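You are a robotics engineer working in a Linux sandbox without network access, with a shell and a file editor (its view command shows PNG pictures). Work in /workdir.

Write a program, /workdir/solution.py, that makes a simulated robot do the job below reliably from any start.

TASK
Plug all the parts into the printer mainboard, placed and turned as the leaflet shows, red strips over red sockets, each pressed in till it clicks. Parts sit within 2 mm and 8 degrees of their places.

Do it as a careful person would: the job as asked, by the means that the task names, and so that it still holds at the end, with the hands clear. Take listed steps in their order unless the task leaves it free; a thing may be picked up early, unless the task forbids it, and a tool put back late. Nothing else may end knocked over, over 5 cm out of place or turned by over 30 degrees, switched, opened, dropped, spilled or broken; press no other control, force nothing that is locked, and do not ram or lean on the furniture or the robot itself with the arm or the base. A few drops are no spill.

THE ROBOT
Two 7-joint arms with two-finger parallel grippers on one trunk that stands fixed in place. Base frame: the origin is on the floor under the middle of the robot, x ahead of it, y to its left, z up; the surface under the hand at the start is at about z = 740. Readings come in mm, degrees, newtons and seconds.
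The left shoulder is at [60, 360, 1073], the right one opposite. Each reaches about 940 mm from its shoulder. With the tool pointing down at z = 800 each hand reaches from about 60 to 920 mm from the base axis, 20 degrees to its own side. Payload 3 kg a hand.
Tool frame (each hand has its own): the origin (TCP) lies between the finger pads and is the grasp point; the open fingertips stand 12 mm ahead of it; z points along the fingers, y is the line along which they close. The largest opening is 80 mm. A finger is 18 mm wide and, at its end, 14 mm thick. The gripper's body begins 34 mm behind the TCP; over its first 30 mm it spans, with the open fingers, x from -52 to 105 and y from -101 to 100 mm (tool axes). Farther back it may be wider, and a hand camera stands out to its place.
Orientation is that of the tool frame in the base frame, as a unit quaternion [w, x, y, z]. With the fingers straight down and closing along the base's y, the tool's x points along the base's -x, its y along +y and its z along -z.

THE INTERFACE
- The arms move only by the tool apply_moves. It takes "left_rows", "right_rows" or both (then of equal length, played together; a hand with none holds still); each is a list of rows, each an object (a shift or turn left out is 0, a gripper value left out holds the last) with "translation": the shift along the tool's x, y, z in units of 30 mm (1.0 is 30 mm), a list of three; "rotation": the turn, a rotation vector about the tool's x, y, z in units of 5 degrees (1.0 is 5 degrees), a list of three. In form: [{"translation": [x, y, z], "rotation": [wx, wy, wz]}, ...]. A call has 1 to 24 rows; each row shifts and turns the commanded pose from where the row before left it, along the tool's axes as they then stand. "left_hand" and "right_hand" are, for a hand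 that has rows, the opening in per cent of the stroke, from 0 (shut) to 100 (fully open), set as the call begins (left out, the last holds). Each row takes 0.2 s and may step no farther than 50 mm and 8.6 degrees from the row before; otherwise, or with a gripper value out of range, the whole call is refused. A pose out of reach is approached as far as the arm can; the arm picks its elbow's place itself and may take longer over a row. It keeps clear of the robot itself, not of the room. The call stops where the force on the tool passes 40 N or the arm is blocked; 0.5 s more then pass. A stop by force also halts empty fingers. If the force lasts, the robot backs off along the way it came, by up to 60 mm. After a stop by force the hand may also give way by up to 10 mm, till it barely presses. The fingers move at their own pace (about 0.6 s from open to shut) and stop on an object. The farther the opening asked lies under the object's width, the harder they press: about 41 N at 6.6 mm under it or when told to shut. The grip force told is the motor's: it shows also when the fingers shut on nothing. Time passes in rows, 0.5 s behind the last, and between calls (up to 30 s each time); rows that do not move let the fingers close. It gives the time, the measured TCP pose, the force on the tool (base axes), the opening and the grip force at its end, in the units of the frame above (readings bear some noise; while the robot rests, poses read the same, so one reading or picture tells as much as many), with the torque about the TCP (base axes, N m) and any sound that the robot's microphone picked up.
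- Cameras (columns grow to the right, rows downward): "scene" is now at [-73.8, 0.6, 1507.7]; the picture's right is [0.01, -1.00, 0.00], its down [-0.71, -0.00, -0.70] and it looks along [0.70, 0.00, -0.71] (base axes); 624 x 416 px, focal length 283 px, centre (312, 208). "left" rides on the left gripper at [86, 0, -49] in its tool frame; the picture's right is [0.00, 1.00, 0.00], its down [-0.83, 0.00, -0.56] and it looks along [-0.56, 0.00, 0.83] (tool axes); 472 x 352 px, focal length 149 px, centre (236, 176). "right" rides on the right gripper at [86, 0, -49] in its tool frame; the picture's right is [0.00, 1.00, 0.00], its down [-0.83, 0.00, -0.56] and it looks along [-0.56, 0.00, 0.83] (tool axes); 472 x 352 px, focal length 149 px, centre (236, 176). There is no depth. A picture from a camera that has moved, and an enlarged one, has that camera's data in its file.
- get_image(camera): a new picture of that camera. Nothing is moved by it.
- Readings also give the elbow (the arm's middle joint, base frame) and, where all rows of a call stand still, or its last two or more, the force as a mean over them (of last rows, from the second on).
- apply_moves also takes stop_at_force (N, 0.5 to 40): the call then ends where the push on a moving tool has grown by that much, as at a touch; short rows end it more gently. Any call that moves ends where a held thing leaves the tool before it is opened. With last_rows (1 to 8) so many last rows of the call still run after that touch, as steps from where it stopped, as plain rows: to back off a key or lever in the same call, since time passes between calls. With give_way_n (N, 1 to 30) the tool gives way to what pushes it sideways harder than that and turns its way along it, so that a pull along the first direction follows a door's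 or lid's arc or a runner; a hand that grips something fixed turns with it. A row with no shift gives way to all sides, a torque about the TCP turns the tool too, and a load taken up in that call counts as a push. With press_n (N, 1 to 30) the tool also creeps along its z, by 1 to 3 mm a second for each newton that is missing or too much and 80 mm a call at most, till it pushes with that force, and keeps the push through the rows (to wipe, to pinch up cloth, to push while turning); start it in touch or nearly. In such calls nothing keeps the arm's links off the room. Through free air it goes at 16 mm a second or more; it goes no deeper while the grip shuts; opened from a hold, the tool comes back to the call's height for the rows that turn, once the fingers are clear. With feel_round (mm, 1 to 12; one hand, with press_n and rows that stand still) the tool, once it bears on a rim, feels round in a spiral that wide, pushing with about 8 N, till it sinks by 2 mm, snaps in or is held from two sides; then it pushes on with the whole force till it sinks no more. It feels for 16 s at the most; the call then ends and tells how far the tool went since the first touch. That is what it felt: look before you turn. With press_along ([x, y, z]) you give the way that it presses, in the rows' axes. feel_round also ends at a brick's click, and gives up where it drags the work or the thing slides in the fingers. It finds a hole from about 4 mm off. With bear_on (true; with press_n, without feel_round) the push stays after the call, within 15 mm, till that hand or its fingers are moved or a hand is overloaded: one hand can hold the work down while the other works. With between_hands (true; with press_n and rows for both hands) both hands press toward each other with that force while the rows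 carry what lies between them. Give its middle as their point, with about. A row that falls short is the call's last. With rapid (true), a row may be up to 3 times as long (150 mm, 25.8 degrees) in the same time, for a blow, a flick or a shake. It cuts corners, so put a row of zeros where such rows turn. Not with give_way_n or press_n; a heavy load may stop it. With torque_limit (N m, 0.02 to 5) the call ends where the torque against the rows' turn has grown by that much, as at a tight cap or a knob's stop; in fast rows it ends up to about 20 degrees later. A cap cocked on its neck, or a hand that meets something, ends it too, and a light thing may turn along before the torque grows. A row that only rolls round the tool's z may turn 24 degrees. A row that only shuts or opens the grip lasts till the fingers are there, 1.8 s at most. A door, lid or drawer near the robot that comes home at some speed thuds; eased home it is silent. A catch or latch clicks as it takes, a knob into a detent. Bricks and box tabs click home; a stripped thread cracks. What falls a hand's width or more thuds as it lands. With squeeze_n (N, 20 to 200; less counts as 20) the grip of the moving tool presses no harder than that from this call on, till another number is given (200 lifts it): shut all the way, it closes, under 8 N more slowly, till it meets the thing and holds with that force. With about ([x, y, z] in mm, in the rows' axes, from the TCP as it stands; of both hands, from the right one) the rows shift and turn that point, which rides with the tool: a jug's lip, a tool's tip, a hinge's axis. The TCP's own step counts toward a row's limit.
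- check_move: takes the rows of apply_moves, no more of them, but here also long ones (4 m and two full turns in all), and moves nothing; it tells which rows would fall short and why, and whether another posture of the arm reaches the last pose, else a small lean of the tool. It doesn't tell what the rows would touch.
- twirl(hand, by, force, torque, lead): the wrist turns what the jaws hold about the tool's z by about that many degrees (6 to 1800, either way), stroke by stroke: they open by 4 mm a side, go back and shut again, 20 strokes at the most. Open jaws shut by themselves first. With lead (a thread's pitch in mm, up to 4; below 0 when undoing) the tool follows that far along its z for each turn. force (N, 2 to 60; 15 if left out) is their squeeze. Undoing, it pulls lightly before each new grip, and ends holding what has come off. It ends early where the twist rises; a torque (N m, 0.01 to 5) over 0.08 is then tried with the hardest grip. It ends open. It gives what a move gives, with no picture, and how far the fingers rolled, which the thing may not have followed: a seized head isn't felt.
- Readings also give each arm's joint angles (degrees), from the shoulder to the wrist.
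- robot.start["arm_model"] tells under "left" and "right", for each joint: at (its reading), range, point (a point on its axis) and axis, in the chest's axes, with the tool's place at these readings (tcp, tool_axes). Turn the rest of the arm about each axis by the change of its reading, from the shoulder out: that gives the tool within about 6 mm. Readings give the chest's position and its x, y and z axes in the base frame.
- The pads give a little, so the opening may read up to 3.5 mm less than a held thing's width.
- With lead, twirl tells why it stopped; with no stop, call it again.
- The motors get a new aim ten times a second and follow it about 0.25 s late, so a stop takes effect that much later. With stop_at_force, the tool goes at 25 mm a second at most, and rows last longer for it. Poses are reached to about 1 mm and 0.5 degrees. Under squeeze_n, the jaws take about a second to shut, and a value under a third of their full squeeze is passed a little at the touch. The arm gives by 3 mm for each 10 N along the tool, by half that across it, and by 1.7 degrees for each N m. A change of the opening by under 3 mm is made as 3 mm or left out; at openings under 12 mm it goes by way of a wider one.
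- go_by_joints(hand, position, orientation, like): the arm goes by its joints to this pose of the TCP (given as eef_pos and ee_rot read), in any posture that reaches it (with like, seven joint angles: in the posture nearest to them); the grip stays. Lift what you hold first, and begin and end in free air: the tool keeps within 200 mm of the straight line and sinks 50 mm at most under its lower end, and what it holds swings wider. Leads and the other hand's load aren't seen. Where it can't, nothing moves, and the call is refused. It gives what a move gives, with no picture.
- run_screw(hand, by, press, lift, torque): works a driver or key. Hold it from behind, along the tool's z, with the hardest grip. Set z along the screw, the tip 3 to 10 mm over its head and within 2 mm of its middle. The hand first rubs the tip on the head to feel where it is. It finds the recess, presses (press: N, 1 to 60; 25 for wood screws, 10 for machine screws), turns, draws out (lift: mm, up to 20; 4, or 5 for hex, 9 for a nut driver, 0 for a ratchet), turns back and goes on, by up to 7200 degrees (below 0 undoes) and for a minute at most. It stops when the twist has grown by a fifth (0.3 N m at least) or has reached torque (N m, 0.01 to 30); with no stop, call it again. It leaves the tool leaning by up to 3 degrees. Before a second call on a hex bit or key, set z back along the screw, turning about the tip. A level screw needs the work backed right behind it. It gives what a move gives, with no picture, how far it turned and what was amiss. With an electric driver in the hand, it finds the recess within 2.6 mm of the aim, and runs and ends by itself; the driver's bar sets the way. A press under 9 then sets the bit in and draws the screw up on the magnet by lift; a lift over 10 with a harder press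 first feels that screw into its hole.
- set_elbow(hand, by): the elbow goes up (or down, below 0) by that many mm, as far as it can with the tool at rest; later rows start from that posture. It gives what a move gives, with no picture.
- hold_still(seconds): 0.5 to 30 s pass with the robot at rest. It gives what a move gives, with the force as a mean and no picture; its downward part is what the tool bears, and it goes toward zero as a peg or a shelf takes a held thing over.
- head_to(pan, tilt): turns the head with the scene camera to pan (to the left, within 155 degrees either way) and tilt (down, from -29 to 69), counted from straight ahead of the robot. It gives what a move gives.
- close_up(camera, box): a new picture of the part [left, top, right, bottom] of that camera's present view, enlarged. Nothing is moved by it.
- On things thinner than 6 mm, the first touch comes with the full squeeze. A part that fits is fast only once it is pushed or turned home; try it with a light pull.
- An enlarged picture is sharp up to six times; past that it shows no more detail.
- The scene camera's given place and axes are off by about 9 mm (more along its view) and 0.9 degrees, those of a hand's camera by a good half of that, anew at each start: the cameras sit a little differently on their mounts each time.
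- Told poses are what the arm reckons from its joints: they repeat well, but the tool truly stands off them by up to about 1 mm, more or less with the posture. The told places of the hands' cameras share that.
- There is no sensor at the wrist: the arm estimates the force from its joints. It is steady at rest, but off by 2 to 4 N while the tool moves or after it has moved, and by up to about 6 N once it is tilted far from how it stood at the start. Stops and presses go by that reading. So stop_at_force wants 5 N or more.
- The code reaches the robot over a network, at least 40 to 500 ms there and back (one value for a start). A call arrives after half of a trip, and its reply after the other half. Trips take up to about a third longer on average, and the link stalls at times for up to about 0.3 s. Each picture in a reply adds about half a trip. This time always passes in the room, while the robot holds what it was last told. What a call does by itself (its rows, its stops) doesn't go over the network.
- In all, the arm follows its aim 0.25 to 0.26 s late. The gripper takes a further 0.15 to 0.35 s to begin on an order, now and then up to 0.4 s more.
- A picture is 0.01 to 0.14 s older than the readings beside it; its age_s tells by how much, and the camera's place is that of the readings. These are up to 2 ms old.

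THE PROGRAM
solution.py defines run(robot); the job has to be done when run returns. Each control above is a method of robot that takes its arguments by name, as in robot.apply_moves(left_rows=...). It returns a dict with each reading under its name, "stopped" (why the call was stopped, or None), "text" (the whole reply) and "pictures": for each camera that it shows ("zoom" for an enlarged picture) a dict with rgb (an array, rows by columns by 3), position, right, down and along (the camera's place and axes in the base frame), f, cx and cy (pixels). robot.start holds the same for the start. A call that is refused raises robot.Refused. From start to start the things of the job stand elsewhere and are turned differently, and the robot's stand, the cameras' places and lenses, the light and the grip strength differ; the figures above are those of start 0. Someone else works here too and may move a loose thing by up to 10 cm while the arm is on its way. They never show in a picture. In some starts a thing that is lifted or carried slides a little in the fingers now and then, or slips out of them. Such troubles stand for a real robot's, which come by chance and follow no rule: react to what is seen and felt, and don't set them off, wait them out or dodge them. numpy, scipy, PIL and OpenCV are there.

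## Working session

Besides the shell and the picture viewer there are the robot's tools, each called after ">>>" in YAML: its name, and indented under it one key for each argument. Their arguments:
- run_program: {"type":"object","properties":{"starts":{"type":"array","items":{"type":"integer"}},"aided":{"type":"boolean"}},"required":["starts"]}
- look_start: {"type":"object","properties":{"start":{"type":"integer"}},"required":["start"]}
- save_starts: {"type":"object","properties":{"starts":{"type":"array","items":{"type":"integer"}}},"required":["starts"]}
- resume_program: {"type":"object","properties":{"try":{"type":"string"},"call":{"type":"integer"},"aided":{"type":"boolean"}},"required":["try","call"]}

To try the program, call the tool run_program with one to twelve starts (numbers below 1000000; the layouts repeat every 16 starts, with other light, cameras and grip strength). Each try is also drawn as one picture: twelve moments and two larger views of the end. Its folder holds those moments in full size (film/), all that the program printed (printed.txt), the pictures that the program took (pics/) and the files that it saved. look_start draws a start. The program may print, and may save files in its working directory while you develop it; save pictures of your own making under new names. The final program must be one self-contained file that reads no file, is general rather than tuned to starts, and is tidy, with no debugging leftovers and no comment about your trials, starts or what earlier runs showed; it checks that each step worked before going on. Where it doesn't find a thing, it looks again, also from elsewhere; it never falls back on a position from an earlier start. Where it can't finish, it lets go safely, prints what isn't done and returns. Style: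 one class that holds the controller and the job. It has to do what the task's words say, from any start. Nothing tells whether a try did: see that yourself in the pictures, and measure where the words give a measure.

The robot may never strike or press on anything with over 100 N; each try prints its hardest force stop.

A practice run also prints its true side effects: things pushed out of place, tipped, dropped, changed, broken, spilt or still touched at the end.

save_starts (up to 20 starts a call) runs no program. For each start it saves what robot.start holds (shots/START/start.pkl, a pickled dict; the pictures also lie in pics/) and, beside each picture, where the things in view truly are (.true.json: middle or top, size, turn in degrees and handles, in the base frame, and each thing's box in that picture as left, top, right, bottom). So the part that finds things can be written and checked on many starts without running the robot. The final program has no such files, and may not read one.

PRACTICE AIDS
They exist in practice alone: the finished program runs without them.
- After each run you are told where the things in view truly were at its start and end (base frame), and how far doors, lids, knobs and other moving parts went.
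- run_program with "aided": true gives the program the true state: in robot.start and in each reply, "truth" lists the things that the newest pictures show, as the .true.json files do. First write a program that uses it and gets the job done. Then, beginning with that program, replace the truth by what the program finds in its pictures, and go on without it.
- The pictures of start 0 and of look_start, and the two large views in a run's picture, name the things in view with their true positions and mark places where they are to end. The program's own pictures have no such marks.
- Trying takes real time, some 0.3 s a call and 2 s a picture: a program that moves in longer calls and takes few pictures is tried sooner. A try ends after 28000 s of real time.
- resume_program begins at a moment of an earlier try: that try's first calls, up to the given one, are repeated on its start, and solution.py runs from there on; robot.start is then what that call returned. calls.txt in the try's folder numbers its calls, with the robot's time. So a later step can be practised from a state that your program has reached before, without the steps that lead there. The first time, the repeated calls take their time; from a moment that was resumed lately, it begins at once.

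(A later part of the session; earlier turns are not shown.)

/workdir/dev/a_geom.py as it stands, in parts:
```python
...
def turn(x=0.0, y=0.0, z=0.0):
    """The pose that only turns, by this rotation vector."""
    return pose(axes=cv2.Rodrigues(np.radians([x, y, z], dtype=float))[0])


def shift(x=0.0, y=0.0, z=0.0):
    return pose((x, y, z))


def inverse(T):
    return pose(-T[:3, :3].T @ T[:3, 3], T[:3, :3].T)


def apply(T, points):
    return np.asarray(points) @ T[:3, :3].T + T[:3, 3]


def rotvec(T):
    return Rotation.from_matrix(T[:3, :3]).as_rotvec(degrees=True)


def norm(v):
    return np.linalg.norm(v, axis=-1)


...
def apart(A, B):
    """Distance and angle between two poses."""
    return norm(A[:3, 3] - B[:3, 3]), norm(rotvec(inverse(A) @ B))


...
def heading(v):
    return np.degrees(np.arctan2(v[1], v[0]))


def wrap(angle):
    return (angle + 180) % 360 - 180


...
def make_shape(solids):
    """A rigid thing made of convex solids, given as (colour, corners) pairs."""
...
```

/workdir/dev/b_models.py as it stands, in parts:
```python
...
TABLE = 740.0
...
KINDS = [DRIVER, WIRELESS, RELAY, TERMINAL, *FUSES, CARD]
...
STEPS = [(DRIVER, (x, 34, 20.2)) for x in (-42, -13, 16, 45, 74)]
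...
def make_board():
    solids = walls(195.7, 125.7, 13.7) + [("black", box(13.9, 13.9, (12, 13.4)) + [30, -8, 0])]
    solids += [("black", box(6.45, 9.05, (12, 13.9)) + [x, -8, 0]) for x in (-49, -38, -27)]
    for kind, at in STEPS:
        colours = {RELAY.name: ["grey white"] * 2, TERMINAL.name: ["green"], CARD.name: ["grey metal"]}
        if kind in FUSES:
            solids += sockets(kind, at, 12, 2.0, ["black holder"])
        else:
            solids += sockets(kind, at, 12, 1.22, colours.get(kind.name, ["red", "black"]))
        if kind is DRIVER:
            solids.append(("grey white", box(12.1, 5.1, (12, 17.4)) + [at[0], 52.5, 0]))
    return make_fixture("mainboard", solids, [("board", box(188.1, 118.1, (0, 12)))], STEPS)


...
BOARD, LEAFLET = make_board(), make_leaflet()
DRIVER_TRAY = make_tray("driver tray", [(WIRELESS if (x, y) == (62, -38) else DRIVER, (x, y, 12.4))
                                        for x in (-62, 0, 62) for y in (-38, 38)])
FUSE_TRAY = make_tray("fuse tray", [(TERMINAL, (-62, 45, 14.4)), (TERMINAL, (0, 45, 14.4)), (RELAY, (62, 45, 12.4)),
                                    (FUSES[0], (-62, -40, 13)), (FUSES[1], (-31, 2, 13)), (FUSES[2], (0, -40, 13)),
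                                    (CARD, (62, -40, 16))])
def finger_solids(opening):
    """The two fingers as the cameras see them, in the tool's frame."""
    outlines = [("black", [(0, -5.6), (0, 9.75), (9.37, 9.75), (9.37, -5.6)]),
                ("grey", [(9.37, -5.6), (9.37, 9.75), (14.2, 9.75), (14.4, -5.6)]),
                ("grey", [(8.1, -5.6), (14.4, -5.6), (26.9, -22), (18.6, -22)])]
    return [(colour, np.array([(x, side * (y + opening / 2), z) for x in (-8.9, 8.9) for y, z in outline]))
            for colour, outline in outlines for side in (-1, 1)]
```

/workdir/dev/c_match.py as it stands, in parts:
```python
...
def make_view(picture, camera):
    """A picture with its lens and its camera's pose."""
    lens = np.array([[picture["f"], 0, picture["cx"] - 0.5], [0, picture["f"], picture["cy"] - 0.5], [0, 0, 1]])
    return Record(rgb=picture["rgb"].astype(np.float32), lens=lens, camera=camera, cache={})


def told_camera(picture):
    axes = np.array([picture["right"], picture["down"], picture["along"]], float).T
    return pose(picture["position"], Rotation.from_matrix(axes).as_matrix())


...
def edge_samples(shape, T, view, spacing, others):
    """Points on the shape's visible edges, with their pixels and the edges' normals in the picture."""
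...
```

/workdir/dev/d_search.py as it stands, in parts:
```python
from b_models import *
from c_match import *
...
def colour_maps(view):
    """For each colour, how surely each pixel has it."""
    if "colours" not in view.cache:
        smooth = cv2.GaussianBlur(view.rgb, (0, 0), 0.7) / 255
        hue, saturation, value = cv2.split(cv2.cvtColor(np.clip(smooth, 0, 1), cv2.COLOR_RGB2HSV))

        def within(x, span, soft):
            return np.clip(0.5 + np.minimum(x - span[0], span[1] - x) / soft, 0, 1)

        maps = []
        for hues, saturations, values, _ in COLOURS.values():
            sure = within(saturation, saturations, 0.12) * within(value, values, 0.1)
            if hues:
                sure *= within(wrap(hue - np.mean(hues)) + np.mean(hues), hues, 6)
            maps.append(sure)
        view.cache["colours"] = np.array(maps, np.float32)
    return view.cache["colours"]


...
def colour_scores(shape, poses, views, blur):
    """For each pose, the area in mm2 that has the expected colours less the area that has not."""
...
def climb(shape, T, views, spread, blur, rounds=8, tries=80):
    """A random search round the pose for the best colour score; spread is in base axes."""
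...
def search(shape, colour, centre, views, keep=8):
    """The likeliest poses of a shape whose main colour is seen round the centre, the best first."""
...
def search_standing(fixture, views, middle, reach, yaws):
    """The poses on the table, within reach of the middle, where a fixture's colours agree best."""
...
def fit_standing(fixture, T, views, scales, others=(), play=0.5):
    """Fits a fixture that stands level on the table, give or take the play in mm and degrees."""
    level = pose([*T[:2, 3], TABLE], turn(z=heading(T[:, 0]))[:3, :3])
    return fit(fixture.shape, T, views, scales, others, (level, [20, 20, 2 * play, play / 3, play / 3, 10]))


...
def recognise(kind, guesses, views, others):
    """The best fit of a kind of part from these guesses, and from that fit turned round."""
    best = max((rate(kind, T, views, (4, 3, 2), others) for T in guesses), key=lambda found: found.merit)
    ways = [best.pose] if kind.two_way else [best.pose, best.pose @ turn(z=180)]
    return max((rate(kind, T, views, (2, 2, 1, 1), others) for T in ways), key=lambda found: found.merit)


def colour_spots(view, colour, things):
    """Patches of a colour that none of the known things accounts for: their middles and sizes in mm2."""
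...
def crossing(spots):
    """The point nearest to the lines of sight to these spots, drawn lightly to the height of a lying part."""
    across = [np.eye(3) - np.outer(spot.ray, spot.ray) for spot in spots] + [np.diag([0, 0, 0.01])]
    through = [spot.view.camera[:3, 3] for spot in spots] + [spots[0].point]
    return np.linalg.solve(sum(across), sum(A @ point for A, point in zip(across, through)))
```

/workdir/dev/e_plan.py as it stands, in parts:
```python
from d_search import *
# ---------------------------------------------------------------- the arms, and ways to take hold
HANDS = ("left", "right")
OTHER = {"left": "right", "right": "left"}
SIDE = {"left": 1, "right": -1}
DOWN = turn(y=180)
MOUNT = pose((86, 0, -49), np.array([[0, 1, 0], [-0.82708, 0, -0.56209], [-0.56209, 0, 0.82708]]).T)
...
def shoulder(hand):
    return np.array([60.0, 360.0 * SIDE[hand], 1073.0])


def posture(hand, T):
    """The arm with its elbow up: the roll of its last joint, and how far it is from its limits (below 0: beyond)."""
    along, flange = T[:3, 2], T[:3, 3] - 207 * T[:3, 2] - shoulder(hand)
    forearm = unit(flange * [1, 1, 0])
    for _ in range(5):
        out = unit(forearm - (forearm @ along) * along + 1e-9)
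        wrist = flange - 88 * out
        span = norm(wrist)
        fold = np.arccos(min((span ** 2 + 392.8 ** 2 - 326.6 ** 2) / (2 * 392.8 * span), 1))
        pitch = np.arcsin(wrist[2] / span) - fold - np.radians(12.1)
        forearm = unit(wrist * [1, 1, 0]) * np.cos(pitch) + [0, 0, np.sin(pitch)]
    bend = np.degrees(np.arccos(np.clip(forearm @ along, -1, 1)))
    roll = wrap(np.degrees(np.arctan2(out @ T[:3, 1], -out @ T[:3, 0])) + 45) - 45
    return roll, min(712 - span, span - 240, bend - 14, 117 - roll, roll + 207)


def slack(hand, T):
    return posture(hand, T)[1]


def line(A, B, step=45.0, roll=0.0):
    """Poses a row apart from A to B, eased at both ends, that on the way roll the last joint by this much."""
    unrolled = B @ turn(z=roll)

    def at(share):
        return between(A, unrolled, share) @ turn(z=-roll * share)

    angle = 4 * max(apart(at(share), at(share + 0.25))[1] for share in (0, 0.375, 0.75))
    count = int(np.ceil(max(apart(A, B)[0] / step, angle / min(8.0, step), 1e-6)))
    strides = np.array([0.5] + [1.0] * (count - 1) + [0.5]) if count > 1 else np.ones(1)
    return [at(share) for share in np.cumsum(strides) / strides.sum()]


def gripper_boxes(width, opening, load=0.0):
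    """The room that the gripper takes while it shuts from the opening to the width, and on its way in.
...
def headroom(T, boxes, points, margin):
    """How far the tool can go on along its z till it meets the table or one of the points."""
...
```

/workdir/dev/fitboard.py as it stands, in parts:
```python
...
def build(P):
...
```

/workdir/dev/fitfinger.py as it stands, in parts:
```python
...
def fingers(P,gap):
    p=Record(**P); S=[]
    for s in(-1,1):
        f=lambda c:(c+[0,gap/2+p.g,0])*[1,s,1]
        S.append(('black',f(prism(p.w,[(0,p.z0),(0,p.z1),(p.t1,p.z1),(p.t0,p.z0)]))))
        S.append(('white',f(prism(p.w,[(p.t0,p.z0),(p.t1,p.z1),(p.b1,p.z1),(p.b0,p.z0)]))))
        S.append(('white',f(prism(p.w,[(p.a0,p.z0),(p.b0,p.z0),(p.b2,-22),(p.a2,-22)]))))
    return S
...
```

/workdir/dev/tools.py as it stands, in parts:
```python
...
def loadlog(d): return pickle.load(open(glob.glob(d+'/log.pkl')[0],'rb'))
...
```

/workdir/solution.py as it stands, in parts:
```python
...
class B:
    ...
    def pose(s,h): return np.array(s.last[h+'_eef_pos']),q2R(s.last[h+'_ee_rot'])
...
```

```bash
cd /workdir && python3 - <<'E'
s=open('dev/e_plan.py').read()
s=s.replace('''    roll = wrap(np.degrees(np.arctan2(out @ T[:3, 1], -out @ T[:3, 0])) + 45) - 45
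    return roll, min(712 - span, span - 240, bend - 14, 117 - roll, roll + 207)''','''    roll = wrap(np.degrees(np.arctan2(out @ T[:3, 1], -out @ T[:3, 0])) - 45 * SIDE[hand])
    return roll, min(712 - span, span - 240, bend - 14, 163 - abs(roll))''')
s=s.replace("unrolled = B @ turn(z=roll)","unrolled = B @ turn(z=-roll)").replace("@ turn(z=-roll * share)","@ turn(z=roll * share)")
s=s.replace('''"""The arm with its elbow up: the roll of its last joint, and how far it is from its limits (below 0: beyond)."""''','''"""For the arm with its elbow up: the last joint's roll from mid-range, and the slack to the nearest limit."""''')
open('dev/e_plan.py','w').write(s)
E
cat > dev/f_job.py <<'E'
from e_plan import *
# ---------------------------------------------------------------- the robot and its job

SPOT_COLOURS = ("blue", "orange", "green", "yellow", "red")


class Assembly:
    """Finds the board and the parts, and plugs them in with both arms."""

    def __init__(self, robot):
        self.robot = robot
        self.now = robot.start
        self.aim = {hand: self.tool(hand) for hand in HANDS}
        self.mount = {hand: MOUNT for hand in HANDS}
        self.held = {hand: None for hand in HANDS}
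        self.fixtures = {}
        self.loose = []
        self.seated = {}

    # ------------------------------------------------------------ moving

    def tool(self, hand):
        w, x, y, z = self.now[f"{hand}_ee_rot"]
        return pose(self.now[f"{hand}_eef_pos"], Rotation.from_quat([x, y, z, w]).as_matrix())

    def opening(self, hand):
        return self.now[f"{hand}_grip_width"]

    def play(self, paths, openings=None, **options):
        """Leads the hands through their poses, one to a row; tells whether that ran to its end."""
        count = max(map(len, paths.values()))
        for first in range(0, count, 24):
            arguments = {f"{hand}_hand": float(np.clip(width / 0.8, 0, 100)) for hand, width in (openings or {}).items()}
            for hand, path in paths.items():
                rows = arguments[f"{hand}_rows"] = []
                for k in range(first, min(first + 24, count)):
                    goal = path[min(k, len(path) - 1)]
                    step, self.aim[hand] = inverse(self.aim[hand]) @ goal, goal
                    rows.append({"translation": list(step[:3, 3] / 30), "rotation": list(rotvec(step) / 5)})
            self.now = self.robot.apply_moves(**arguments, **options)
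            for hand in paths:
                distance, angle = apart(self.aim[hand], self.tool(hand))
                if self.now["stopped"] or "press_n" in options or (first + 24 >= count and (distance > 8 or angle > 4)):
                    self.aim[hand] = self.tool(hand)
            if self.now["stopped"]:
                return False
        return True

    def move(self, hand, goal, step=45.0, **options):
        return self.play({hand: line(self.aim[hand], goal, step) + [goal]}, **options)

    def hone(self, hand, goal, tolerance=0.3):
        """Corrects the aim till the tool reads the goal."""
        for _ in range(3):
            distance, angle = apart(self.tool(hand), goal)
            if distance < tolerance and angle < 2 * tolerance:
                break
            self.move(hand, goal @ inverse(self.tool(hand)) @ self.aim[hand], 10.0)

    def grip(self, hand, width, **options):
        """Opens or shuts the fingers, and waits till they stand."""
        self.play({hand: [self.aim[hand]] * 3}, {hand: width}, **options)
        for _ in range(4):
            before = self.opening(hand)
            self.play({hand: [self.aim[hand]]})
            if abs(self.opening(hand) - before) < 0.4:
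                break

    def things(self):
        return list(self.fixtures.values()) + self.loose + list(self.seated.values())

    def obstacles(self, near=None, but=None):
        """Points on all that stands on the table: dense ones round a place, sparse ones elsewhere."""
        points = np.vstack([np.empty((0, 3))] + [
            apply(thing.pose, thing.kind.cloud[::3 if thing.kind in KINDS else 1])
            for thing in self.things() if thing is not but])
        sparse = (np.arange(len(points)) % 23 == 0) | ((points[:, 2] > TABLE + 50) & (np.arange(len(points)) % 3 == 0))
        if near is None:
            return points[sparse & (points[:, 2] > TABLE + 8)]
        distance = norm((points - near)[:, :2])
        return points[(points[:, 2] > TABLE + 3) & ((distance < 42) | (sparse & (distance < 220)))]

    def route(self, hand, goal):
        """A way to the goal over and past all things, on which the wrist turns the way that it can."""
        start, points = self.aim[hand], self.obstacles()
        load = 20.0 if self.held[hand] else 0.0
        boxes = gripper_boxes(0, 80, load)
        roll = posture(hand, goal)[0] - posture(hand, start)[0]
        for height, back in ((0, 0), (70, 0), (100, 0), (100, 50), (140, 100), (200, 170)):
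            up, over = (shift(x=-back, z=max(TABLE + height + load - T[2, 3], 0)) @ T for T in (start, goal))
            across = line(up, over, roll=roll)
            if all(headroom(T, boxes, points, 12) > 10 for T in [up] + line(up, over, 20.0, roll)):
                break
        rise, sink = (line(A, B) if apart(A, B)[0] > 0.1 else [] for A, B in ((start, up), (over, goal)))
        return rise + across + sink + [goal]

    def travel(self, openings=None, **goals):
        if not self.play({hand: self.route(hand, goal) for hand, goal in goals.items()}, openings):
            raise RuntimeError(f"a move was stopped: {self.now['stopped']}")
        for hand, goal in goals.items():
            if apart(self.tool(hand), goal)[0] > 8:
                raise RuntimeError(f"the {hand} arm fell short")

    def parking(self, hand):
        return pose((400, 470 * SIDE[hand], TABLE + 170)) @ turn(z=30 * SIDE[hand]) @ DOWN

    def bring(self, hand, goal, opening=None):
        """Takes one hand to the goal, with the other one out of its way."""
        other = OTHER[hand]
        if apart(self.aim[other], self.parking(other))[0] > 20:
            self.travel(**{other: self.parking(other)})
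        self.travel(None if opening is None else {hand: opening}, **{hand: goal})

    # ------------------------------------------------------------ looking

    def look(self, hand, point=None, size=60.0):
        """A picture of a hand's camera, enlarged to show that many mm round the point."""
        left, top, right, bottom = 0, 0, 472, 352
        if point is not None:
            x, y, depth = apply(inverse(self.tool(hand) @ self.mount[hand]), point)
            focal = self.robot.start["pictures"][hand]["f"]
            half = np.array([236, 176]) * np.clip(focal * size / max(depth, 1) / 352, 1 / 6, 1)
            middle = np.clip(np.array([236, 176]) + focal * np.array([x, y]) / max(depth, 1), half, [472, 352] - half)
            (left, top), (right, bottom) = middle - half, middle + half
        picture = self.robot.close_up(camera=hand, box=[float(v) for v in (left, top, right, bottom)])["pictures"]["zoom"]
        tool = pose(self.tool(hand)[:3, 3], (told_camera(picture) @ inverse(MOUNT))[:3, :3])
        view = make_view(picture, tool @ self.mount[hand])
        view.tool, view.fingers = tool, (make_shape(finger_solids(self.opening(hand))), tool)
        return view

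    def covers(self, views, near, but=None):
        """The shapes that may hide something near a point in these views."""
        reach = {thing.kind.name: 170 for thing in self.fixtures.values()}
        return [(thing.kind.shape, thing.pose) for thing in self.things() if thing is not but
                and norm(thing.pose[:3, 3] - near) < reach.get(thing.kind.name, 50)] + [view.fingers for view in views[-1:]]

    def viewpoint(self, hand, point, distance, slant, yaw):
        """A free pose, as near as may be to the one asked, from which the camera looks at the point."""
        points, boxes, options = self.obstacles(), gripper_boxes(0, 80), []
        azimuth = heading(point - shoulder(hand))
        for farther, flatter, turned in itertools.product((1, 1.3, 1.7), (0, 12, 24, 36), (0, -20, 20, -40, 40)):
            T = turn(z=azimuth + yaw + turned) @ turn(y=34 - slant - flatter) @ DOWN
            camera = T @ self.mount[hand]
            T[:3, 3] = point - distance * farther * camera[:3, 2] - camera[:3, 3]
            options.append((60 * (farther - 1) + flatter + 0.4 * abs(turned), T))
        for _, T in sorted(options, key=lambda option: option[0]):
            if slack(hand, T) > 3 and headroom(T, boxes, points, 12) > 10:
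                return T
        raise RuntimeError("a place can't be seen from near by")

    def nearer_hand(self, point):
        return "left" if point[1] > 20 else "right"

    def calibrate_on_fingers(self, hand):
        """Finds where the camera sits on the hand, from the picture of the hand's own fingers."""
        view = self.look(hand, apply(self.tool(hand), (0, 0, 0)), 125.0)
        shape, tool = view.fingers
        steps = np.arange(-18, 19, 3.0)
        poses = np.array([tool @ shift(*step) for step in itertools.product(steps, steps, steps)])
        scores = colour_scores(shape, poses, [view], 1.0)
        found = []
        for _ in range(6):
            T = poses[np.argmax(scores)]
            scores[norm(poses[:, :3, 3] - T[:3, 3]) < 5] = -np.inf
            found.append(fit(shape, T, [view], (5, 5, 3, 3, 2, 2, 1, 1), prior=(T, [30, 30, 30, 0.3, 0.1, 0.3])))
        T, score = max(found, key=lambda entry: entry[1])
        self.mount[hand] = inverse(T) @ view.camera
        debug("fingers", hand, score, (inverse(tool) @ T)[:3, 3], rotvec(inverse(tool) @ T))
        return score > 0.35

    def calibrate_on_board(self, hand):
        """Turns the camera's mount about the fingers till the board is seen level."""
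        board = self.fixtures[BOARD.name]
        self.bring(hand, self.viewpoint(hand, board.pose[:3, 3], 190, 25, 0), 80)
        view = self.look(hand, board.pose[:3, 3], 210.0)
        T = search_standing(BOARD, [view], board.pose[:3, 3], 20, heading(board.pose[:, 0]) + np.array([0]))[0]
        T, score = max((fit_standing(BOARD, T @ shift(x, y), [view], (4, 4, 3, 2, 2, 1, 1), [view.fingers], play=5.0)
                        for x, y in ((0, 0), (4, 0), (-4, 0), (0, 4), (0, -4))), key=lambda entry: entry[1])
        level = turn(*view.tool[:3, :3].T @ np.degrees(np.cross(T[:3, 2], [0, 0, 1])))
        self.mount[hand] = level @ self.mount[hand]
        board.pose = view.tool @ level @ inverse(view.tool) @ T
        debug("board", hand, score, board.pose[:3, 3], rotvec(board.pose), rotvec(level))
        return score > 0.4

    def overview(self):
        """Finds the board, the leaflet and the trays roughly, from high up."""
        self.travel({hand: 50 for hand in HANDS}, **{
            hand: pose((480, 150 * SIDE[hand] + 30, TABLE + 290)) @ DOWN for hand in HANDS})
        for hand in HANDS:
            self.calibrate_on_fingers(hand)
        self.travel({hand: 80 for hand in HANDS}, **{
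            hand: pose((540, 150 * SIDE[hand] + 30, TABLE + 330)) @ turn(y=-12) @ DOWN for hand in HANDS})
        views = [self.look(hand, (680, 30 + 100 * SIDE[hand], TABLE), 640.0) for hand in HANDS]
        yaws = np.arange(-130, -49, 10)
        T = search_standing(BOARD, views, (650, 30), 400, yaws)[0]
        self.fixtures[BOARD.name] = Record(kind=BOARD, pose=T)
        for kind, offset, reach in ((LEAFLET, (0, 190), 200), (DRIVER_TRAY, (240, 0), 120), (FUSE_TRAY, (-240, 0), 120)):
            found = search_standing(kind, views, apply(T, (*offset, 0)), reach, yaws)[0]
            self.fixtures[kind.name] = Record(kind=kind, pose=found)
        for thing in self.fixtures.values():
            debug("rough", thing.kind.name, thing.pose[:3, 3], heading(thing.pose[:, 0]))

    def refit(self, thing, views):
        kind, T = thing.kind, thing.pose
        T = climb(kind.whole, T, views, [4, 4, 0, 0, 0, 2], 1.5)[0]
        T, score = max((fit_standing(kind, T @ shift(x, y), views, (3, 3, 2, 2, 1), play=0.7)
                        for x, y in ((0, 0), (4, 0), (-4, 0), (0, 4), (0, -4))), key=lambda entry: entry[1])
        thing.pose = T
        debug("refit", kind.name, score, T[:3, 3], heading(T[:, 0]))
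        return score

    def scan(self):
        """Pictures of the table from above, piece by piece."""
        middle, views = self.fixtures[BOARD.name].pose[:3, 3], []
        for hand, x, y in (("right", -130, 0), ("right", 110, 0), ("right", 130, -300), ("right", -130, -300),
                           ("left", -130, 300), ("left", 130, 300)):
            point = middle + [x, y, 0]
            self.bring(hand, self.viewpoint(hand, point, 300, 16, -heading(point - shoulder(hand))), 80)
            views.append(self.look(hand, point, 380.0))
        return views

    def inspect(self, spot):
        """Looks closely at a patch of colour, from two sides, and tells which part lies there and how."""
        hand, spots, views = self.nearer_hand(spot.point), [], []
        point = spot.point
        for yaw in (-35, 35) if posture(hand, self.aim[hand])[0] + 45 * SIDE[hand] > 0 else (35, -35):
            self.bring(hand, self.viewpoint(hand, point, 135, 34, yaw), 80)
            views.append(self.look(hand, point, 66.0))
            seen = colour_spots(views[-1], spot.colour, self.things())
            if seen:
                spots.append(max(seen, key=lambda s: s.area / (1 + (norm(s.point - point) / 12) ** 2)))
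                point = crossing(spots)
        if not spots:
            return None
        others, found = self.covers(views, point), []
        for kind in self.wanted():
            if spot.colour in kind.shape.colours:
                guesses = search(kind.shape, spot.colour, point, views, 4)
                guesses += [thing.pose @ shift(*at) @ turn(z=yaw) for thing in self.fixtures.values() for yaw in (0, 180)
                            for own, at in thing.kind.holders if own is kind and norm(apply(thing.pose, at) - point) < 22]
                found.append(recognise(kind, guesses, views, others))
        debug("inspect", spot.colour, spot.point, round(spot.area), [(f.kind.name, round(f.edges, 2), round(f.colours)) for f in found])
        best = max(found, key=lambda part: part.merit, default=None)
        if best and best.edges > 0.4 and best.colours > 0:
            debug("  ->", best.kind.name, apply(best.pose, best.kind.middle), np.degrees(np.arccos(best.pose[2, 2])))
            shot("inspect", best.kind.shape, best.pose, views, others)
            return best

    def wanted(self):
        """The kinds of part of which not all are found."""
        known = [part.kind for part in self.loose + list(self.seated.values())]
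        return [kind for kind in KINDS if sum(k is kind for k in known) < sum(k is kind for k, _ in STEPS)]

    def survey(self):
        views = self.scan()
        for thing in self.fixtures.values():
            if thing.kind is not BOARD:
                self.refit(thing, views)
        spots = [spot for view in views for colour in SPOT_COLOURS for spot in colour_spots(view, colour, self.things())
                 if min(norm((spot.point - shoulder(hand))[:2]) for hand in HANDS) < 930]
        debug("spots", len(spots))
        while self.wanted():
            colours = [kind.colour for kind in self.wanted()]
            spots = [spot for spot in spots if spot.colour in colours and not any(
                norm(np.cross(apply(part.pose, part.kind.middle) - spot.view.camera[:3, 3], spot.ray)) < 15
                for part in self.loose)]
            if not spots:
                break
            spot = min(spots, key=lambda s: norm(s.point - self.aim[self.nearer_hand(s.point)][:3, 3])
                       + 1000 * (s.area < 70) + 600 * (s.colour == "red") + 2000 * (self.nearer_hand(s.point) == "right"))
            spots = [s for s in spots if s.colour != spot.colour or norm(s.point - spot.point) > 10]
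            part = self.inspect(spot)
            if part:
                self.loose.append(part)

    def run(self):
        self.overview()
        for hand in HANDS:
            self.calibrate_on_board(hand)
        self.survey()


def run(robot):
    Assembly(robot).run()
E
cat > dev/z_debug.py <<'E'
import pickle, time, traceback, os
np.set_printoptions(precision=2, suppress=True, linewidth=220)
class Log:
    def __init__(s, robot):
        s._r = robot; s.start = robot.start; s.Refused = robot.Refused; s.log = [('start', {}, robot.start)]; s.t = robot.start.get('time', 0)
    def __getattr__(s, n):
        def f(**k):
            o = getattr(s._r, n)(**k); s.log.append((n, k, o)); s.t = o.get('time', s.t); return o
        return f
STATE = Record(log=None, lines=[], shots=[], job=None)
def debug(*a):
    def f(x):
        if isinstance(x, (float, np.floating)): return '%.2f' % x
        return str(x).replace('np.float64', '').replace('np.float32', '')
    line = '[%d %.0f] ' % (len(STATE.log.log), STATE.log.t) + ' '.join(map(f, a))
    STATE.lines.append(line)
    if os.environ.get('VERBOSE'): print(line)
def shot(name, shape, T, views, others=()):
    STATE.shots.append((name, len(STATE.log.log), shape, T, [Record(rgb=v.rgb.astype('u1'), lens=v.lens, camera=v.camera) for v in views], others))
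def save_all():
    open('debug.txt', 'w').write('\n'.join(STATE.lines) + '\n')
    pickle.dump(STATE.log.log, open('log.pkl', 'wb'))
    j = STATE.job
    dump = lambda t: (t.kind.name, t.pose)
    pickle.dump(dict(mount=j.mount, fixtures=[dump(t) for t in j.fixtures.values()], loose=[dump(t) for t in j.loose],
                     seated={k: dump(t) for k, t in j.seated.items()}), open('state.pkl', 'wb'))
    tiles = []
    for name, n, shape, T, views, others in STATE.shots:
        for v in views:
            P = edge_samples(shape, T, v, 2.5, others).pixels
            im = v.rgb[:, :, ::-1].copy()
            for u, w in P.round().astype(int): im[w, u] = (255, 0, 255)
            c = np.clip(((P.min(0) + P.max(0)) / 2 if len(P) else np.array([236, 176])).astype(int), 130, [342, 222])
            im = np.ascontiguousarray(im[c[1] - 130:c[1] + 130, c[0] - 130:c[0] + 130][::-1, ::-1])
            cv2.putText(im, '%d %s' % (n, name), (2, 12), 0, .45, (0, 0, 0), 3); cv2.putText(im, '%d %s' % (n, name), (2, 12), 0, .45, (255, 255, 255), 1)
            tiles.append(im)
    for k in range(0, len(tiles), 28):
        t = tiles[k:k + 28]; t += [np.zeros_like(t[0])] * (-len(t) % 7)
        cv2.imwrite('shots%d.png' % (k // 28), np.vstack([np.hstack(t[i:i + 7]) for i in range(0, len(t), 7)]))
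def run(robot):
    STATE.log = Log(robot); STATE.job = Assembly(STATE.log)
    try:
        (experiment if 'experiment' in globals() else Assembly.run)(STATE.job)
    except BaseException:
        print(traceback.format_exc()[-700:]); STATE.lines.append(traceback.format_exc())
    finally:
        save_all()
E
cat > dev/build.py <<'E'
"""build.py [final | experiment.py]: concatenates the modules into solution.py (dev: with the logging wrapper)."""
import sys,re,ast
D='/workdir/dev/'; arg=sys.argv[1] if len(sys.argv)>1 else ''
parts=[re.sub(r'^from [a-f]_\w+ import \*\n','',open(D+n+'.py').read(),flags=re.M).strip('\n') for n in('a_geom','b_models','c_match','d_search','e_plan','f_job')]
src='\n\n\n'.join(parts)+'\n'
if arg=='final':
    lines=src.split('\n')
    for node in ast.walk(ast.parse(src)):
        if isinstance(node,ast.Expr) and isinstance(node.value,ast.Call) and getattr(node.value.func,'id','') in('debug','shot'):
            for k in range(node.lineno-1,node.end_lineno): lines[k]=None
    src='\n'.join(l for l in lines if l is not None)
else:
    src+='\n\n'+open(D+'z_debug.py').read()+('\n'+open(arg).read() if arg else '')
compile(src,'solution.py','exec'); open('/workdir/solution.py','w').write(src); print(len(src.split('\n')),'lines')
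E
cat > dev/replay.py <<'E'
"""replay.py RUN_DIR: runs solution.py (dev build) on the recorded replies; output goes to /tmp/replay."""
import sys,os,pickle,importlib.util
import numpy as np
class End(BaseException): pass
class Replay:
    class Refused(Exception): pass
    def __init__(s,log): s.log=log; s.start=log[0][2]; s.k=0
    def __getattr__(s,n):
        def f(**k):
            s.k+=1
            if s.k>=len(s.log) or s.log[s.k][0]!=n: raise End('diverged at %d: %s'%(s.k,n))
            return s.log[s.k][2]
        return f
def load():
    spec=importlib.util.spec_from_file_location('solution','/workdir/solution.py'); m=importlib.util.module_from_spec(spec); spec.loader.exec_module(m); return m
if __name__=='__main__':
    log=pickle.load(open(sys.argv[1]+'/log.pkl','rb')); os.makedirs('/tmp/replay',exist_ok=True); os.chdir('/tmp/replay'); os.environ['VERBOSE']='1'
    load().run(Replay(log))
E
sed -i 's/if kind in FUSES:/if any(kind is fuse for fuse in FUSES):/' dev/b_models.py
sed -i 's/thing.kind.cloud\[::3 if thing.kind in KINDS else 1\]/thing.kind.cloud[::1 if thing.kind.name in self.fixtures else 3]/' dev/f_job.py
python3 dev/build.py
```

```text
1168 lines
```

>>> run_program:
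  starts: [0,1,5,12]

```text
start 0: the program ran to its end; ended at 16 s after 8 calls; force stops 0; side effects: none; picture: runs/009_start0/film.png
truly, at the start (base frame, mm): printer mainboard middle [682.0, 38.0, 752.0], turned -89.0 degrees; stepper driver middle [775.0, -149.0, 747.0], turned 168.0 degrees; stepper driver middle [713.0, -190.0, 757.0], turned 90.0 degrees; stepper driver middle [795.0, -100.0, 747.0], turned 29.0 degrees; stepper driver middle [546.0, -113.0, 747.0], turned 28.0 degrees; stepper driver middle [637.0, -190.0, 757.0], turned -90.0 degrees; wireless module middle [677.0, -254.0, 751.0], turned 99.0 degrees; heater relay middle [723.0, 154.0, 748.0], turned -102.0 degrees; memory card middle [620.0, 212.0, 760.0], turned -92.0 degrees; terminal block middle [606.0, 323.0, 750.0], turned 151.0 degrees; terminal block middle [571.0, 200.0, 750.0], turned -107.0 degrees; blade fuse middle [578.0, -32.0, 742.0], turned -20.0 degrees; blade fuse middle [666.0, 303.0, 756.0], turned -93.0 degrees; blade fuse middle [650.0, 212.0, 746.0], turned 152.0 degrees; driver tray middle [675.0, -190.0, 746.0], turned -90.0 degrees; fuse tray middle [662.0, 272.0, 748.0], turned -92.0 degrees
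truly, at the end (base frame, mm): printer mainboard middle [682.0, 38.0, 752.0], turned -89.0 degrees; stepper driver middle [775.0, -149.0, 747.0], turned 168.0 degrees; stepper driver middle [713.0, -190.0, 757.0], turned 90.0 degrees; stepper driver middle [795.0, -100.0, 747.0], turned 29.0 degrees; stepper driver middle [546.0, -113.0, 747.0], turned 28.0 degrees; stepper driver middle [637.0, -190.0, 757.0], turned -90.0 degrees; wireless module middle [677.0, -254.0, 751.0], turned 99.0 degrees; heater relay middle [723.0, 154.0, 748.0], turned -102.0 degrees; memory card middle [620.0, 212.0, 760.0], turned -92.0 degrees; terminal block middle [606.0, 323.0, 750.0], turned 151.0 degrees; terminal block middle [571.0, 200.0, 750.0], turned -107.0 degrees; blade fuse middle [578.0, -32.0, 742.0], turned -20.0 degrees; blade fuse middle [666.0, 303.0, 756.0], turned -93.0 degrees; blade fuse middle [650.0, 212.0, 746.0], turned 152.0 degrees; driver tray middle [675.0, -190.0, 746.0], turned -90.0 degrees
~~~~~~~~~~~~~~~~~~~~~~~~~~~~~~~~~~~~~~~^^^^^^^^^^^
  File "solution.py", line 1113, in run
    self.calibrate_on_board(hand)
    ~~~~~~~~~~~~~~~~~~~~~~~^^^^^^
  File "solution.py", line 1008, in calibrate_on_board
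    self.bring(hand, self.viewpoint(hand, board.pose[:3, 3], 190, 25, 0), 80)
    ~~~~~~~~~~^^^^^^^^^^^^^^^^^^^^^^^^^^^^^^^^^^^^^^^^^^^^^^^^^^^^^^^^^^^^^^^
  File "solution.py", line 946, in bring
    self.travel(None if opening is None else {hand: opening}, **{hand: goal})
    ~~~~~~~~~~~^^^^^^^^^^^^^^^^^^^^^^^^^^^^^^^^^^^^^^^^^^^^^^^^^^^^^^^^^^^^^^
  File "solution.py", line 936, in travel
    raise RuntimeError(f"the {hand} arm fell short")
RuntimeError: the left arm fell short

start 1: the program ran to its end; ended at 176 s after 110 calls; force stops 0; side effects: none; picture: runs/009_start1/film.png
truly, at the start (base frame, mm): printer mainboard middle [600.0, 50.0, 752.0], turned -90.0 degrees; stepper driver middle [721.0, 103.0, 747.0], turned 90.0 degrees; stepper driver middle [663.0, -190.0, 757.0], turned 90.0 degrees; stepper driver middle [486.0, -58.0, 747.0], turned 129.0 degrees; stepper driver middle [712.0, -37.0, 747.0], turned 125.0 degrees; stepper driver middle [587.0, -190.0, 757.0], turned -90.0 degrees; wireless module middle [652.0, -365.0, 747.0], turned 40.0 degrees; heater relay middle [759.0, 357.0, 748.0], turned -156.0 degrees; memory card middle [585.0, 228.0, 760.0], turned -90.0 degrees; terminal block middle [735.0, 172.0, 746.0], turned -101.0 degrees; terminal block middle [721.0, 439.0, 746.0], turned -87.0 degrees; blade fuse middle [487.0, 158.0, 742.0], turned 174.0 degrees; blade fuse middle [465.0, 477.0, 742.0], turned 3.0 degrees; driver tray middle [625.0, -190.0, 746.0], turned -90.0 degrees; fuse tray middle [625.0, 290.0, 748.0], turned -90.0 degrees; leaflet middle [886.0, 72.0, 873.0], turned -84.0 degrees
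truly, at the end (base frame, mm): printer mainboard middle [600.0, 50.0, 752.0], turned -90.0 degrees; stepper driver middle [721.0, 103.0, 747.0], turned 90.0 degrees; stepper driver middle [663.0, -190.0, 757.0], turned 90.0 degrees; stepper driver middle [486.0, -58.0, 747.0], turned 129.0 degrees; stepper driver middle [712.0, -37.0, 747.0], turned 125.0 degrees; stepper driver middle [587.0, -190.0, 757.0], turned -90.0 degrees; wireless module middle [652.0, -365.0, 747.0], turned 40.0 degrees; heater relay middle [759.0, 357.0, 748.0], turned -156.0 degrees; memory card middle [585.0, 228.0, 760.0], turned -90.0 degrees; terminal block middle [735.0, 172.0, 746.0], turned -101.0 degrees; terminal block middle [721.0, 439.0, 746.0], turned -87.0 degrees; blade fuse middle [487.0, 158.0, 742.0], turned 174.0 degrees; blade fuse middle [627.0, 321.0, 756.0], turned -90.0 degrees; blade fuse middle [465.0, 477.0, 742.0], turned 3.0 degrees; driver tray middle [625.0, -190.0, 746.0], turned -90.0 degrees; fuse tray middle [625.0, 290.0, 748.0], turned -90.0 degrees

start 5: the program ran to its end; ended at 15 s after 8 calls; force stops 0; side effects: none; picture: runs/009_start5/film.png
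truly, at the start (base frame, mm): printer mainboard middle [716.0, 16.0, 752.0], turned -99.0 degrees; stepper driver middle [834.0, 3.0, 747.0], turned 111.0 degrees; stepper driver middle [813.0, -240.0, 757.0], turned 90.0 degrees; stepper driver middle [787.0, -374.0, 747.0], turned -65.0 degrees; stepper driver middle [725.0, -122.0, 747.0], turned 70.0 degrees; stepper driver middle [737.0, -240.0, 757.0], turned -90.0 degrees; wireless module middle [803.0, -280.0, 751.0], turned -4.0 degrees; heater relay middle [863.0, 229.0, 752.0], turned -2.0 degrees; memory card middle [735.0, 178.0, 760.0], turned -90.0 degrees; terminal block middle [644.0, 156.0, 746.0], turned 89.0 degrees; terminal block middle [908.0, 367.0, 746.0], turned -95.0 degrees; blade fuse middle [773.0, 181.0, 746.0], turned -94.0 degrees; blade fuse middle [777.0, 271.0, 756.0], turned -90.0 degrees; driver tray middle [775.0, -240.0, 746.0], turned -90.0 degrees; fuse tray middle [775.0, 240.0, 748.0], turned -90.0 degrees
truly, at the end (base frame, mm): printer mainboard middle [716.0, 16.0, 752.0], turned -99.0 degrees; stepper driver middle [834.0, 3.0, 747.0], turned 111.0 degrees; stepper driver middle [813.0, -240.0, 757.0], turned 90.0 degrees; stepper driver middle [787.0, -374.0, 747.0], turned -65.0 degrees; stepper driver middle [725.0, -122.0, 747.0], turned 70.0 degrees; stepper driver middle [737.0, -240.0, 757.0], turned -90.0 degrees; wireless module middle [803.0, -280.0, 751.0], turned -4.0 degrees; heater relay middle [863.0, 229.0, 752.0], turned -2.0 degrees; memory card middle [735.0, 178.0, 760.0], turned -90.0 degrees; terminal block middle [644.0, 156.0, 746.0], turned 89.0 degrees; terminal block middle [908.0, 367.0, 746.0], turned -95.0 degrees; blade fuse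 middle [773.0, 181.0, 746.0], turned -94.0 degrees; blade fuse middle [777.0, 271.0, 756.0], turned -90.0 degrees; blade fuse middle [922.0, 307.0, 742.0], turned -31.0 degrees
~~~~~~~~~~~~~~~~~~~~~~~~~~~~~~~~~~~~~~~^^^^^^^^^^^
  File "solution.py", line 1113, in run
    self.calibrate_on_board(hand)
    ~~~~~~~~~~~~~~~~~~~~~~~^^^^^^
  File "solution.py", line 1008, in calibrate_on_board
    self.bring(hand, self.viewpoint(hand, board.pose[:3, 3], 190, 25, 0), 80)
    ~~~~~~~~~~^^^^^^^^^^^^^^^^^^^^^^^^^^^^^^^^^^^^^^^^^^^^^^^^^^^^^^^^^^^^^^^
  File "solution.py", line 946, in bring
    self.travel(None if opening is None else {hand: opening}, **{hand: goal})
    ~~~~~~~~~~~^^^^^^^^^^^^^^^^^^^^^^^^^^^^^^^^^^^^^^^^^^^^^^^^^^^^^^^^^^^^^^
  File "solution.py", line 936, in travel
    raise RuntimeError(f"the {hand} arm fell short")
RuntimeError: the left arm fell short

start 12: the program ran to its end; ended at 160 s after 90 calls; force stops 0; side effects: none; picture: runs/009_start12/film.png
truly, at the start (base frame, mm): printer mainboard middle [619.0, 164.0, 752.0], turned -91.0 degrees; stepper driver middle [873.0, -82.0, 747.0], turned 163.0 degrees; stepper driver middle [713.0, -90.0, 757.0], turned 90.0 degrees; stepper driver middle [490.0, 10.0, 747.0], turned -151.0 degrees; stepper driver middle [822.0, -152.0, 747.0], turned 73.0 degrees; stepper driver middle [637.0, -90.0, 757.0], turned -90.0 degrees; wireless module middle [560.0, -64.0, 747.0], turned -148.0 degrees; heater relay middle [522.0, 485.0, 748.0], turned -142.0 degrees; memory card middle [635.0, 328.0, 760.0], turned -90.0 degrees; terminal block middle [538.0, 376.0, 746.0], turned 64.0 degrees; terminal block middle [565.0, 499.0, 746.0], turned -89.0 degrees; blade fuse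 middle [677.0, 421.0, 756.0], turned -90.0 degrees; blade fuse middle [748.0, 295.0, 751.0], turned -136.0 degrees; driver tray middle [675.0, -90.0, 746.0], turned -90.0 degrees; fuse tray middle [675.0, 390.0, 748.0], turned -90.0 degrees; leaflet middle [910.0, 169.0, 873.0], turned -99.0 degrees
truly, at the end (base frame, mm): printer mainboard middle [619.0, 164.0, 752.0], turned -91.0 degrees; stepper driver middle [873.0, -82.0, 747.0], turned 163.0 degrees; stepper driver middle [713.0, -90.0, 757.0], turned 90.0 degrees; stepper driver middle [490.0, 10.0, 747.0], turned -151.0 degrees; stepper driver middle [822.0, -152.0, 747.0], turned 73.0 degrees; stepper driver middle [637.0, -90.0, 757.0], turned -90.0 degrees; wireless module middle [560.0, -64.0, 747.0], turned -148.0 degrees; heater relay middle [522.0, 485.0, 748.0], turned -142.0 degrees; memory card middle [635.0, 328.0, 760.0], turned -90.0 degrees; terminal block middle [538.0, 376.0, 746.0], turned 64.0 degrees; terminal block middle [565.0, 499.0, 746.0], turned -89.0 degrees; blade fuse middle [677.0, 421.0, 756.0], turned -90.0 degrees; driver tray middle [675.0, -90.0, 746.0], turned -90.0 degrees; fuse tray middle [675.0, 390.0, 748.0], turned -90.0 degrees; leaflet middle [910.0, 169.0, 873.0], turned -99.0 degrees
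```

```bash
cd /workdir && head -7 runs/009_start0/debug.txt; head -7 runs/009_start5/debug.txt; cat runs/009_start1/debug.txt; cat runs/009_start12/debug.txt | head -16; tail -3 runs/009_start0/calls.txt | cut -c1-300; python3 - <<'E'
import sys; sys.path.insert(0,'dev')
from tools import *
L=loadlog('runs/009_start0'); print(L[-1][2]['text'])
E
```

```text
[3 2] fingers left 0.45 [ 2.28 -1.07  3.34] [ 0.23 -0.   -0.11]
[4 2] fingers right 0.55 [-1.09 -0.58  1.91] [ 0.02  0.   -0.03]
[7 5] rough mainboard [ 328.67 -370.7   740.  ] -131.23
[7 5] rough leaflet [ 271.38 -695.57  740.  ] -131.23
[7 5] rough driver tray [  49.14 -671.92  740.  ] -131.23
[7 5] rough fuse tray [ 658.53 -183.59  740.  ] -128.75
Traceback (most recent call last):
[3 2] fingers left 0.49 [  1.73  -4.3  -10.81] [-0.1   0.    0.02]
[4 2] fingers right 0.54 [ 4.7  -0.09 -1.59] [-0.13 -0.    0.06]
[7 4] rough mainboard [ 328.67 -370.7   740.  ] -131.23
[7 4] rough leaflet [ 271.38 -695.57  740.  ] -131.23
[7 4] rough driver tray [  49.14 -671.92  740.  ] -131.23
[7 4] rough fuse tray [ 362.87 -312.36  740.  ] -90.24
Traceback (most recent call last):
[3 2] fingers left 0.55 [-9.48  6.54  6.95] [-0.05  0.    0.04]
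[4 2] fingers right 0.50 [ -0.86  -3.38 -10.46] [-0.05  0.01  0.01]
[7 5] rough mainboard [599.08  49.53 740.  ] -90.48
[7 5] rough leaflet [789.85  54.24 740.  ] -82.42
[7 5] rough driver tray [ 625.4 -190.9  740. ] -87.78
[7 5] rough fuse tray [623.76 287.78 740.  ] -88.39
[10 16] board left 0.70 [599.84  50.68 740.43] [ -0.    -0.   -90.88] [-0.28  0.13 -0.04]
[13 24] board right 0.68 [599.34  50.47 740.  ] [ -0.    -0.   -89.55] [ 0.05 -0.16  0.01]
[26 43] refit leaflet 0.53 [788.54  63.93 740.29] -83.86
[26 43] refit driver tray 0.30 [ 624.52 -188.93  739.56] -90.09
[26 43] refit fuse tray 0.30 [622.96 290.24 739.97] -89.82
[26 43] spots 42
[30 49] inspect orange [762.3  356.83 750.  ] 246 [('heater relay', (0.7), 247)]
[30 49]   -> heater relay [761.68 358.77 744.48] 1.83
[34 55] inspect green [721.13 438.02 750.  ] 452 [('terminal block', (0.55), 301)]
[34 55]   -> terminal block [720.45 439.61 745.47] 90.49
[38 61] inspect blue [632.39 328.2  750.  ] 167 [('stepper driver', (0.15), 57), ('wireless module', (0.11), 41), ('blue fuse', (0.57), 145)]
[38 61]   -> blue fuse [627.09 321.92 755.52] 3.14
[42 70] inspect yellow [593.77 240.07 750.  ] 247 [('yellow fuse', (0.4), 124), ('memory card', (0.81), 97)]
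[42 70]   -> memory card [585.06 228.92 759.44] 0.24
[46 76] inspect green [730.59 171.78 750.  ] 513 [('terminal block', (0.37), 319)]
[50 81] inspect blue [716.76 112.49 750.  ] 127 [('stepper driver', (0.48), 203), ('wireless module', (0.24), 49)]
[50 81]   -> stepper driver [722.08 103.35 745.66] 104.41
[54 88] inspect yellow [483.24 159.54 750.  ] 234 [('yellow fuse', (0.58), 206)]
[54 88]   -> yellow fuse [486.28 158.84 742.37] 87.50
[62 101] inspect red [465.3  470.06 750.  ] 213 [('stepper driver', (0.1), -29), ('wireless module', (0.09), -75), ('red fuse', (0.69), 217)]
[62 101]   -> red fuse [465.76 477.35 741.63] 87.43
[66 109] inspect green [599.33 132.75 750.  ] 28 [('terminal block', (0.23), 223)]
[70 114] inspect green [636.86 132.42 750.  ] 25 [('terminal block', (0.17), 260)]
[74 120] inspect green [643.85 115.9  750.  ] 35 [('terminal block', (0.25), 148)]
[78 125] inspect green [643.36  94.54 750.  ] 54 [('terminal block', (0.31), 86)]
[82 130] inspect green [605.94 115.51 750.  ] 54 [('terminal block', (0.25), 174)]
[95 151] inspect blue [ 645.66 -354.97  750.  ] 264 [('stepper driver', (0.26), 99), ('wireless module', (0.78), 463)]
[95 151]   -> wireless module [ 652.13 -364.84  746.01] 0.41
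[99 157] inspect blue [ 597.03 -199.24  750.  ] 295 [('stepper driver', (0.63), 177)]
[99 157]   -> stepper driver [ 586.74 -189.7   757.12] 0.20
[103 163] inspect blue [ 663.65 -184.91  750.  ] 118 [('stepper driver', (0.71), 208)]
[103 163]   -> stepper driver [ 663.01 -189.69  756.32] 0.39
[107 169] inspect blue [704.98 -32.46 750.  ] 94 [('stepper driver', (0.45), 195)]
[107 169]   -> stepper driver [712.03 -37.2  746.62] 104.71
[111 176] inspect blue [481.51 -51.66 750.  ] 170 [('stepper driver', (0.52), 193)]
[111 176]   -> stepper driver [485.64 -57.56 746.42] 104.36
[3 2] fingers left 0.56 [ 0.19 -6.21  2.86] [-0.09  0.    0.03]
[4 2] fingers right 0.49 [-4.58 -3.77 -0.49] [ 0.05  0.   -0.02]
[7 6] rough mainboard [618.45 163.31 740.  ] -91.14
[7 6] rough leaflet [821.38 182.35 740.  ] -98.11
[7 6] rough driver tray [675.45 -91.65 740.  ] -89.21
[7 6] rough fuse tray [672.25 390.7  740.  ] -89.65
[10 16] board left 0.72 [618.71 163.02 739.69] [ -0.     0.   -90.69] [ 0.22 -0.39  0.03]
[13 25] board right 0.68 [618.58 163.86 740.55] [ -0.    -0.   -91.23] [-0.29 -0.08 -0.05]
[26 44] refit leaflet 0.65 [815.49 183.79 739.24] -99.23
[26 44] refit driver tray 0.50 [674.66 -89.71 739.68] -90.13
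[26 44] refit fuse tray 0.32 [674.47 389.94 740.38] -89.81
[26 44] spots 31
[30 52] inspect blue [686.9  429.71 750.  ] 272 [('stepper driver', (0.18), 60), ('wireless module', (0.16), 31), ('blue fuse', (0.69), 150)]
[30 52]   -> blue fuse [676.9  420.58 755.3 ] 0.76
[34 61] inspect yellow [641.88 341.61 750.  ] 172 [('yellow fuse', (0.38), 130), ('memory card', (0.71), 137)]
[34 61]   -> memory card [635.36 327.35 759.41] 0.48
6 5.2 s close_up
7 12.6 s apply_moves
8 16.1 s apply_moves
time: 16.1
left_eef_pos: [340.2, -291.7, 866.4]
left_ee_rot: [0.028, 0.52, 0.854, -0.01]
left_wrist_force: [-0.6, 0.9, -1.6]
left_wrist_torque: [0.01, 0.11, -0.02]
left_grip_width: 80.0
left_grasp_force: 0.1
left_joint angles: [44.2, 44.3, 27.7, 90.1, -26.7, 48.8, 19.3]
left_elbow: [229.1, 142.2, 1248.1]
left hand out of reach, approached as far as the arm can: row 14 (row 14: the arm would meet the other arm; short by 41.0 mm and 5.0 degrees)
right_eef_pos: [399.4, -470.3, 910.0]
right_ee_rot: [0.001, 0.259, 0.966, -0.001]
right_wrist_force: [0.6, -1.6, -1.2]
right_wrist_torque: [0.25, -0.03, -0.04]
right_grip_width: 80.0
right_grasp_force: 0.1
right_joint angles: [-6.1, -15.7, -13.3, 163.5, -7.1, 31.8, 17.1]
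right_elbow: [50.2, -377.9, 1399.2]
left joints allow a turn about the tool's z of: [70.0, -90.0]
chest position: [-0.0, 0.2, 1072.9]
chest axes: [[1.0, -0.0001, 0.0], [0.0001, 1.0, 0.0], [0.0, 0.0, 1.0]]
head pan, tilt: [0.3, 45.2]
```

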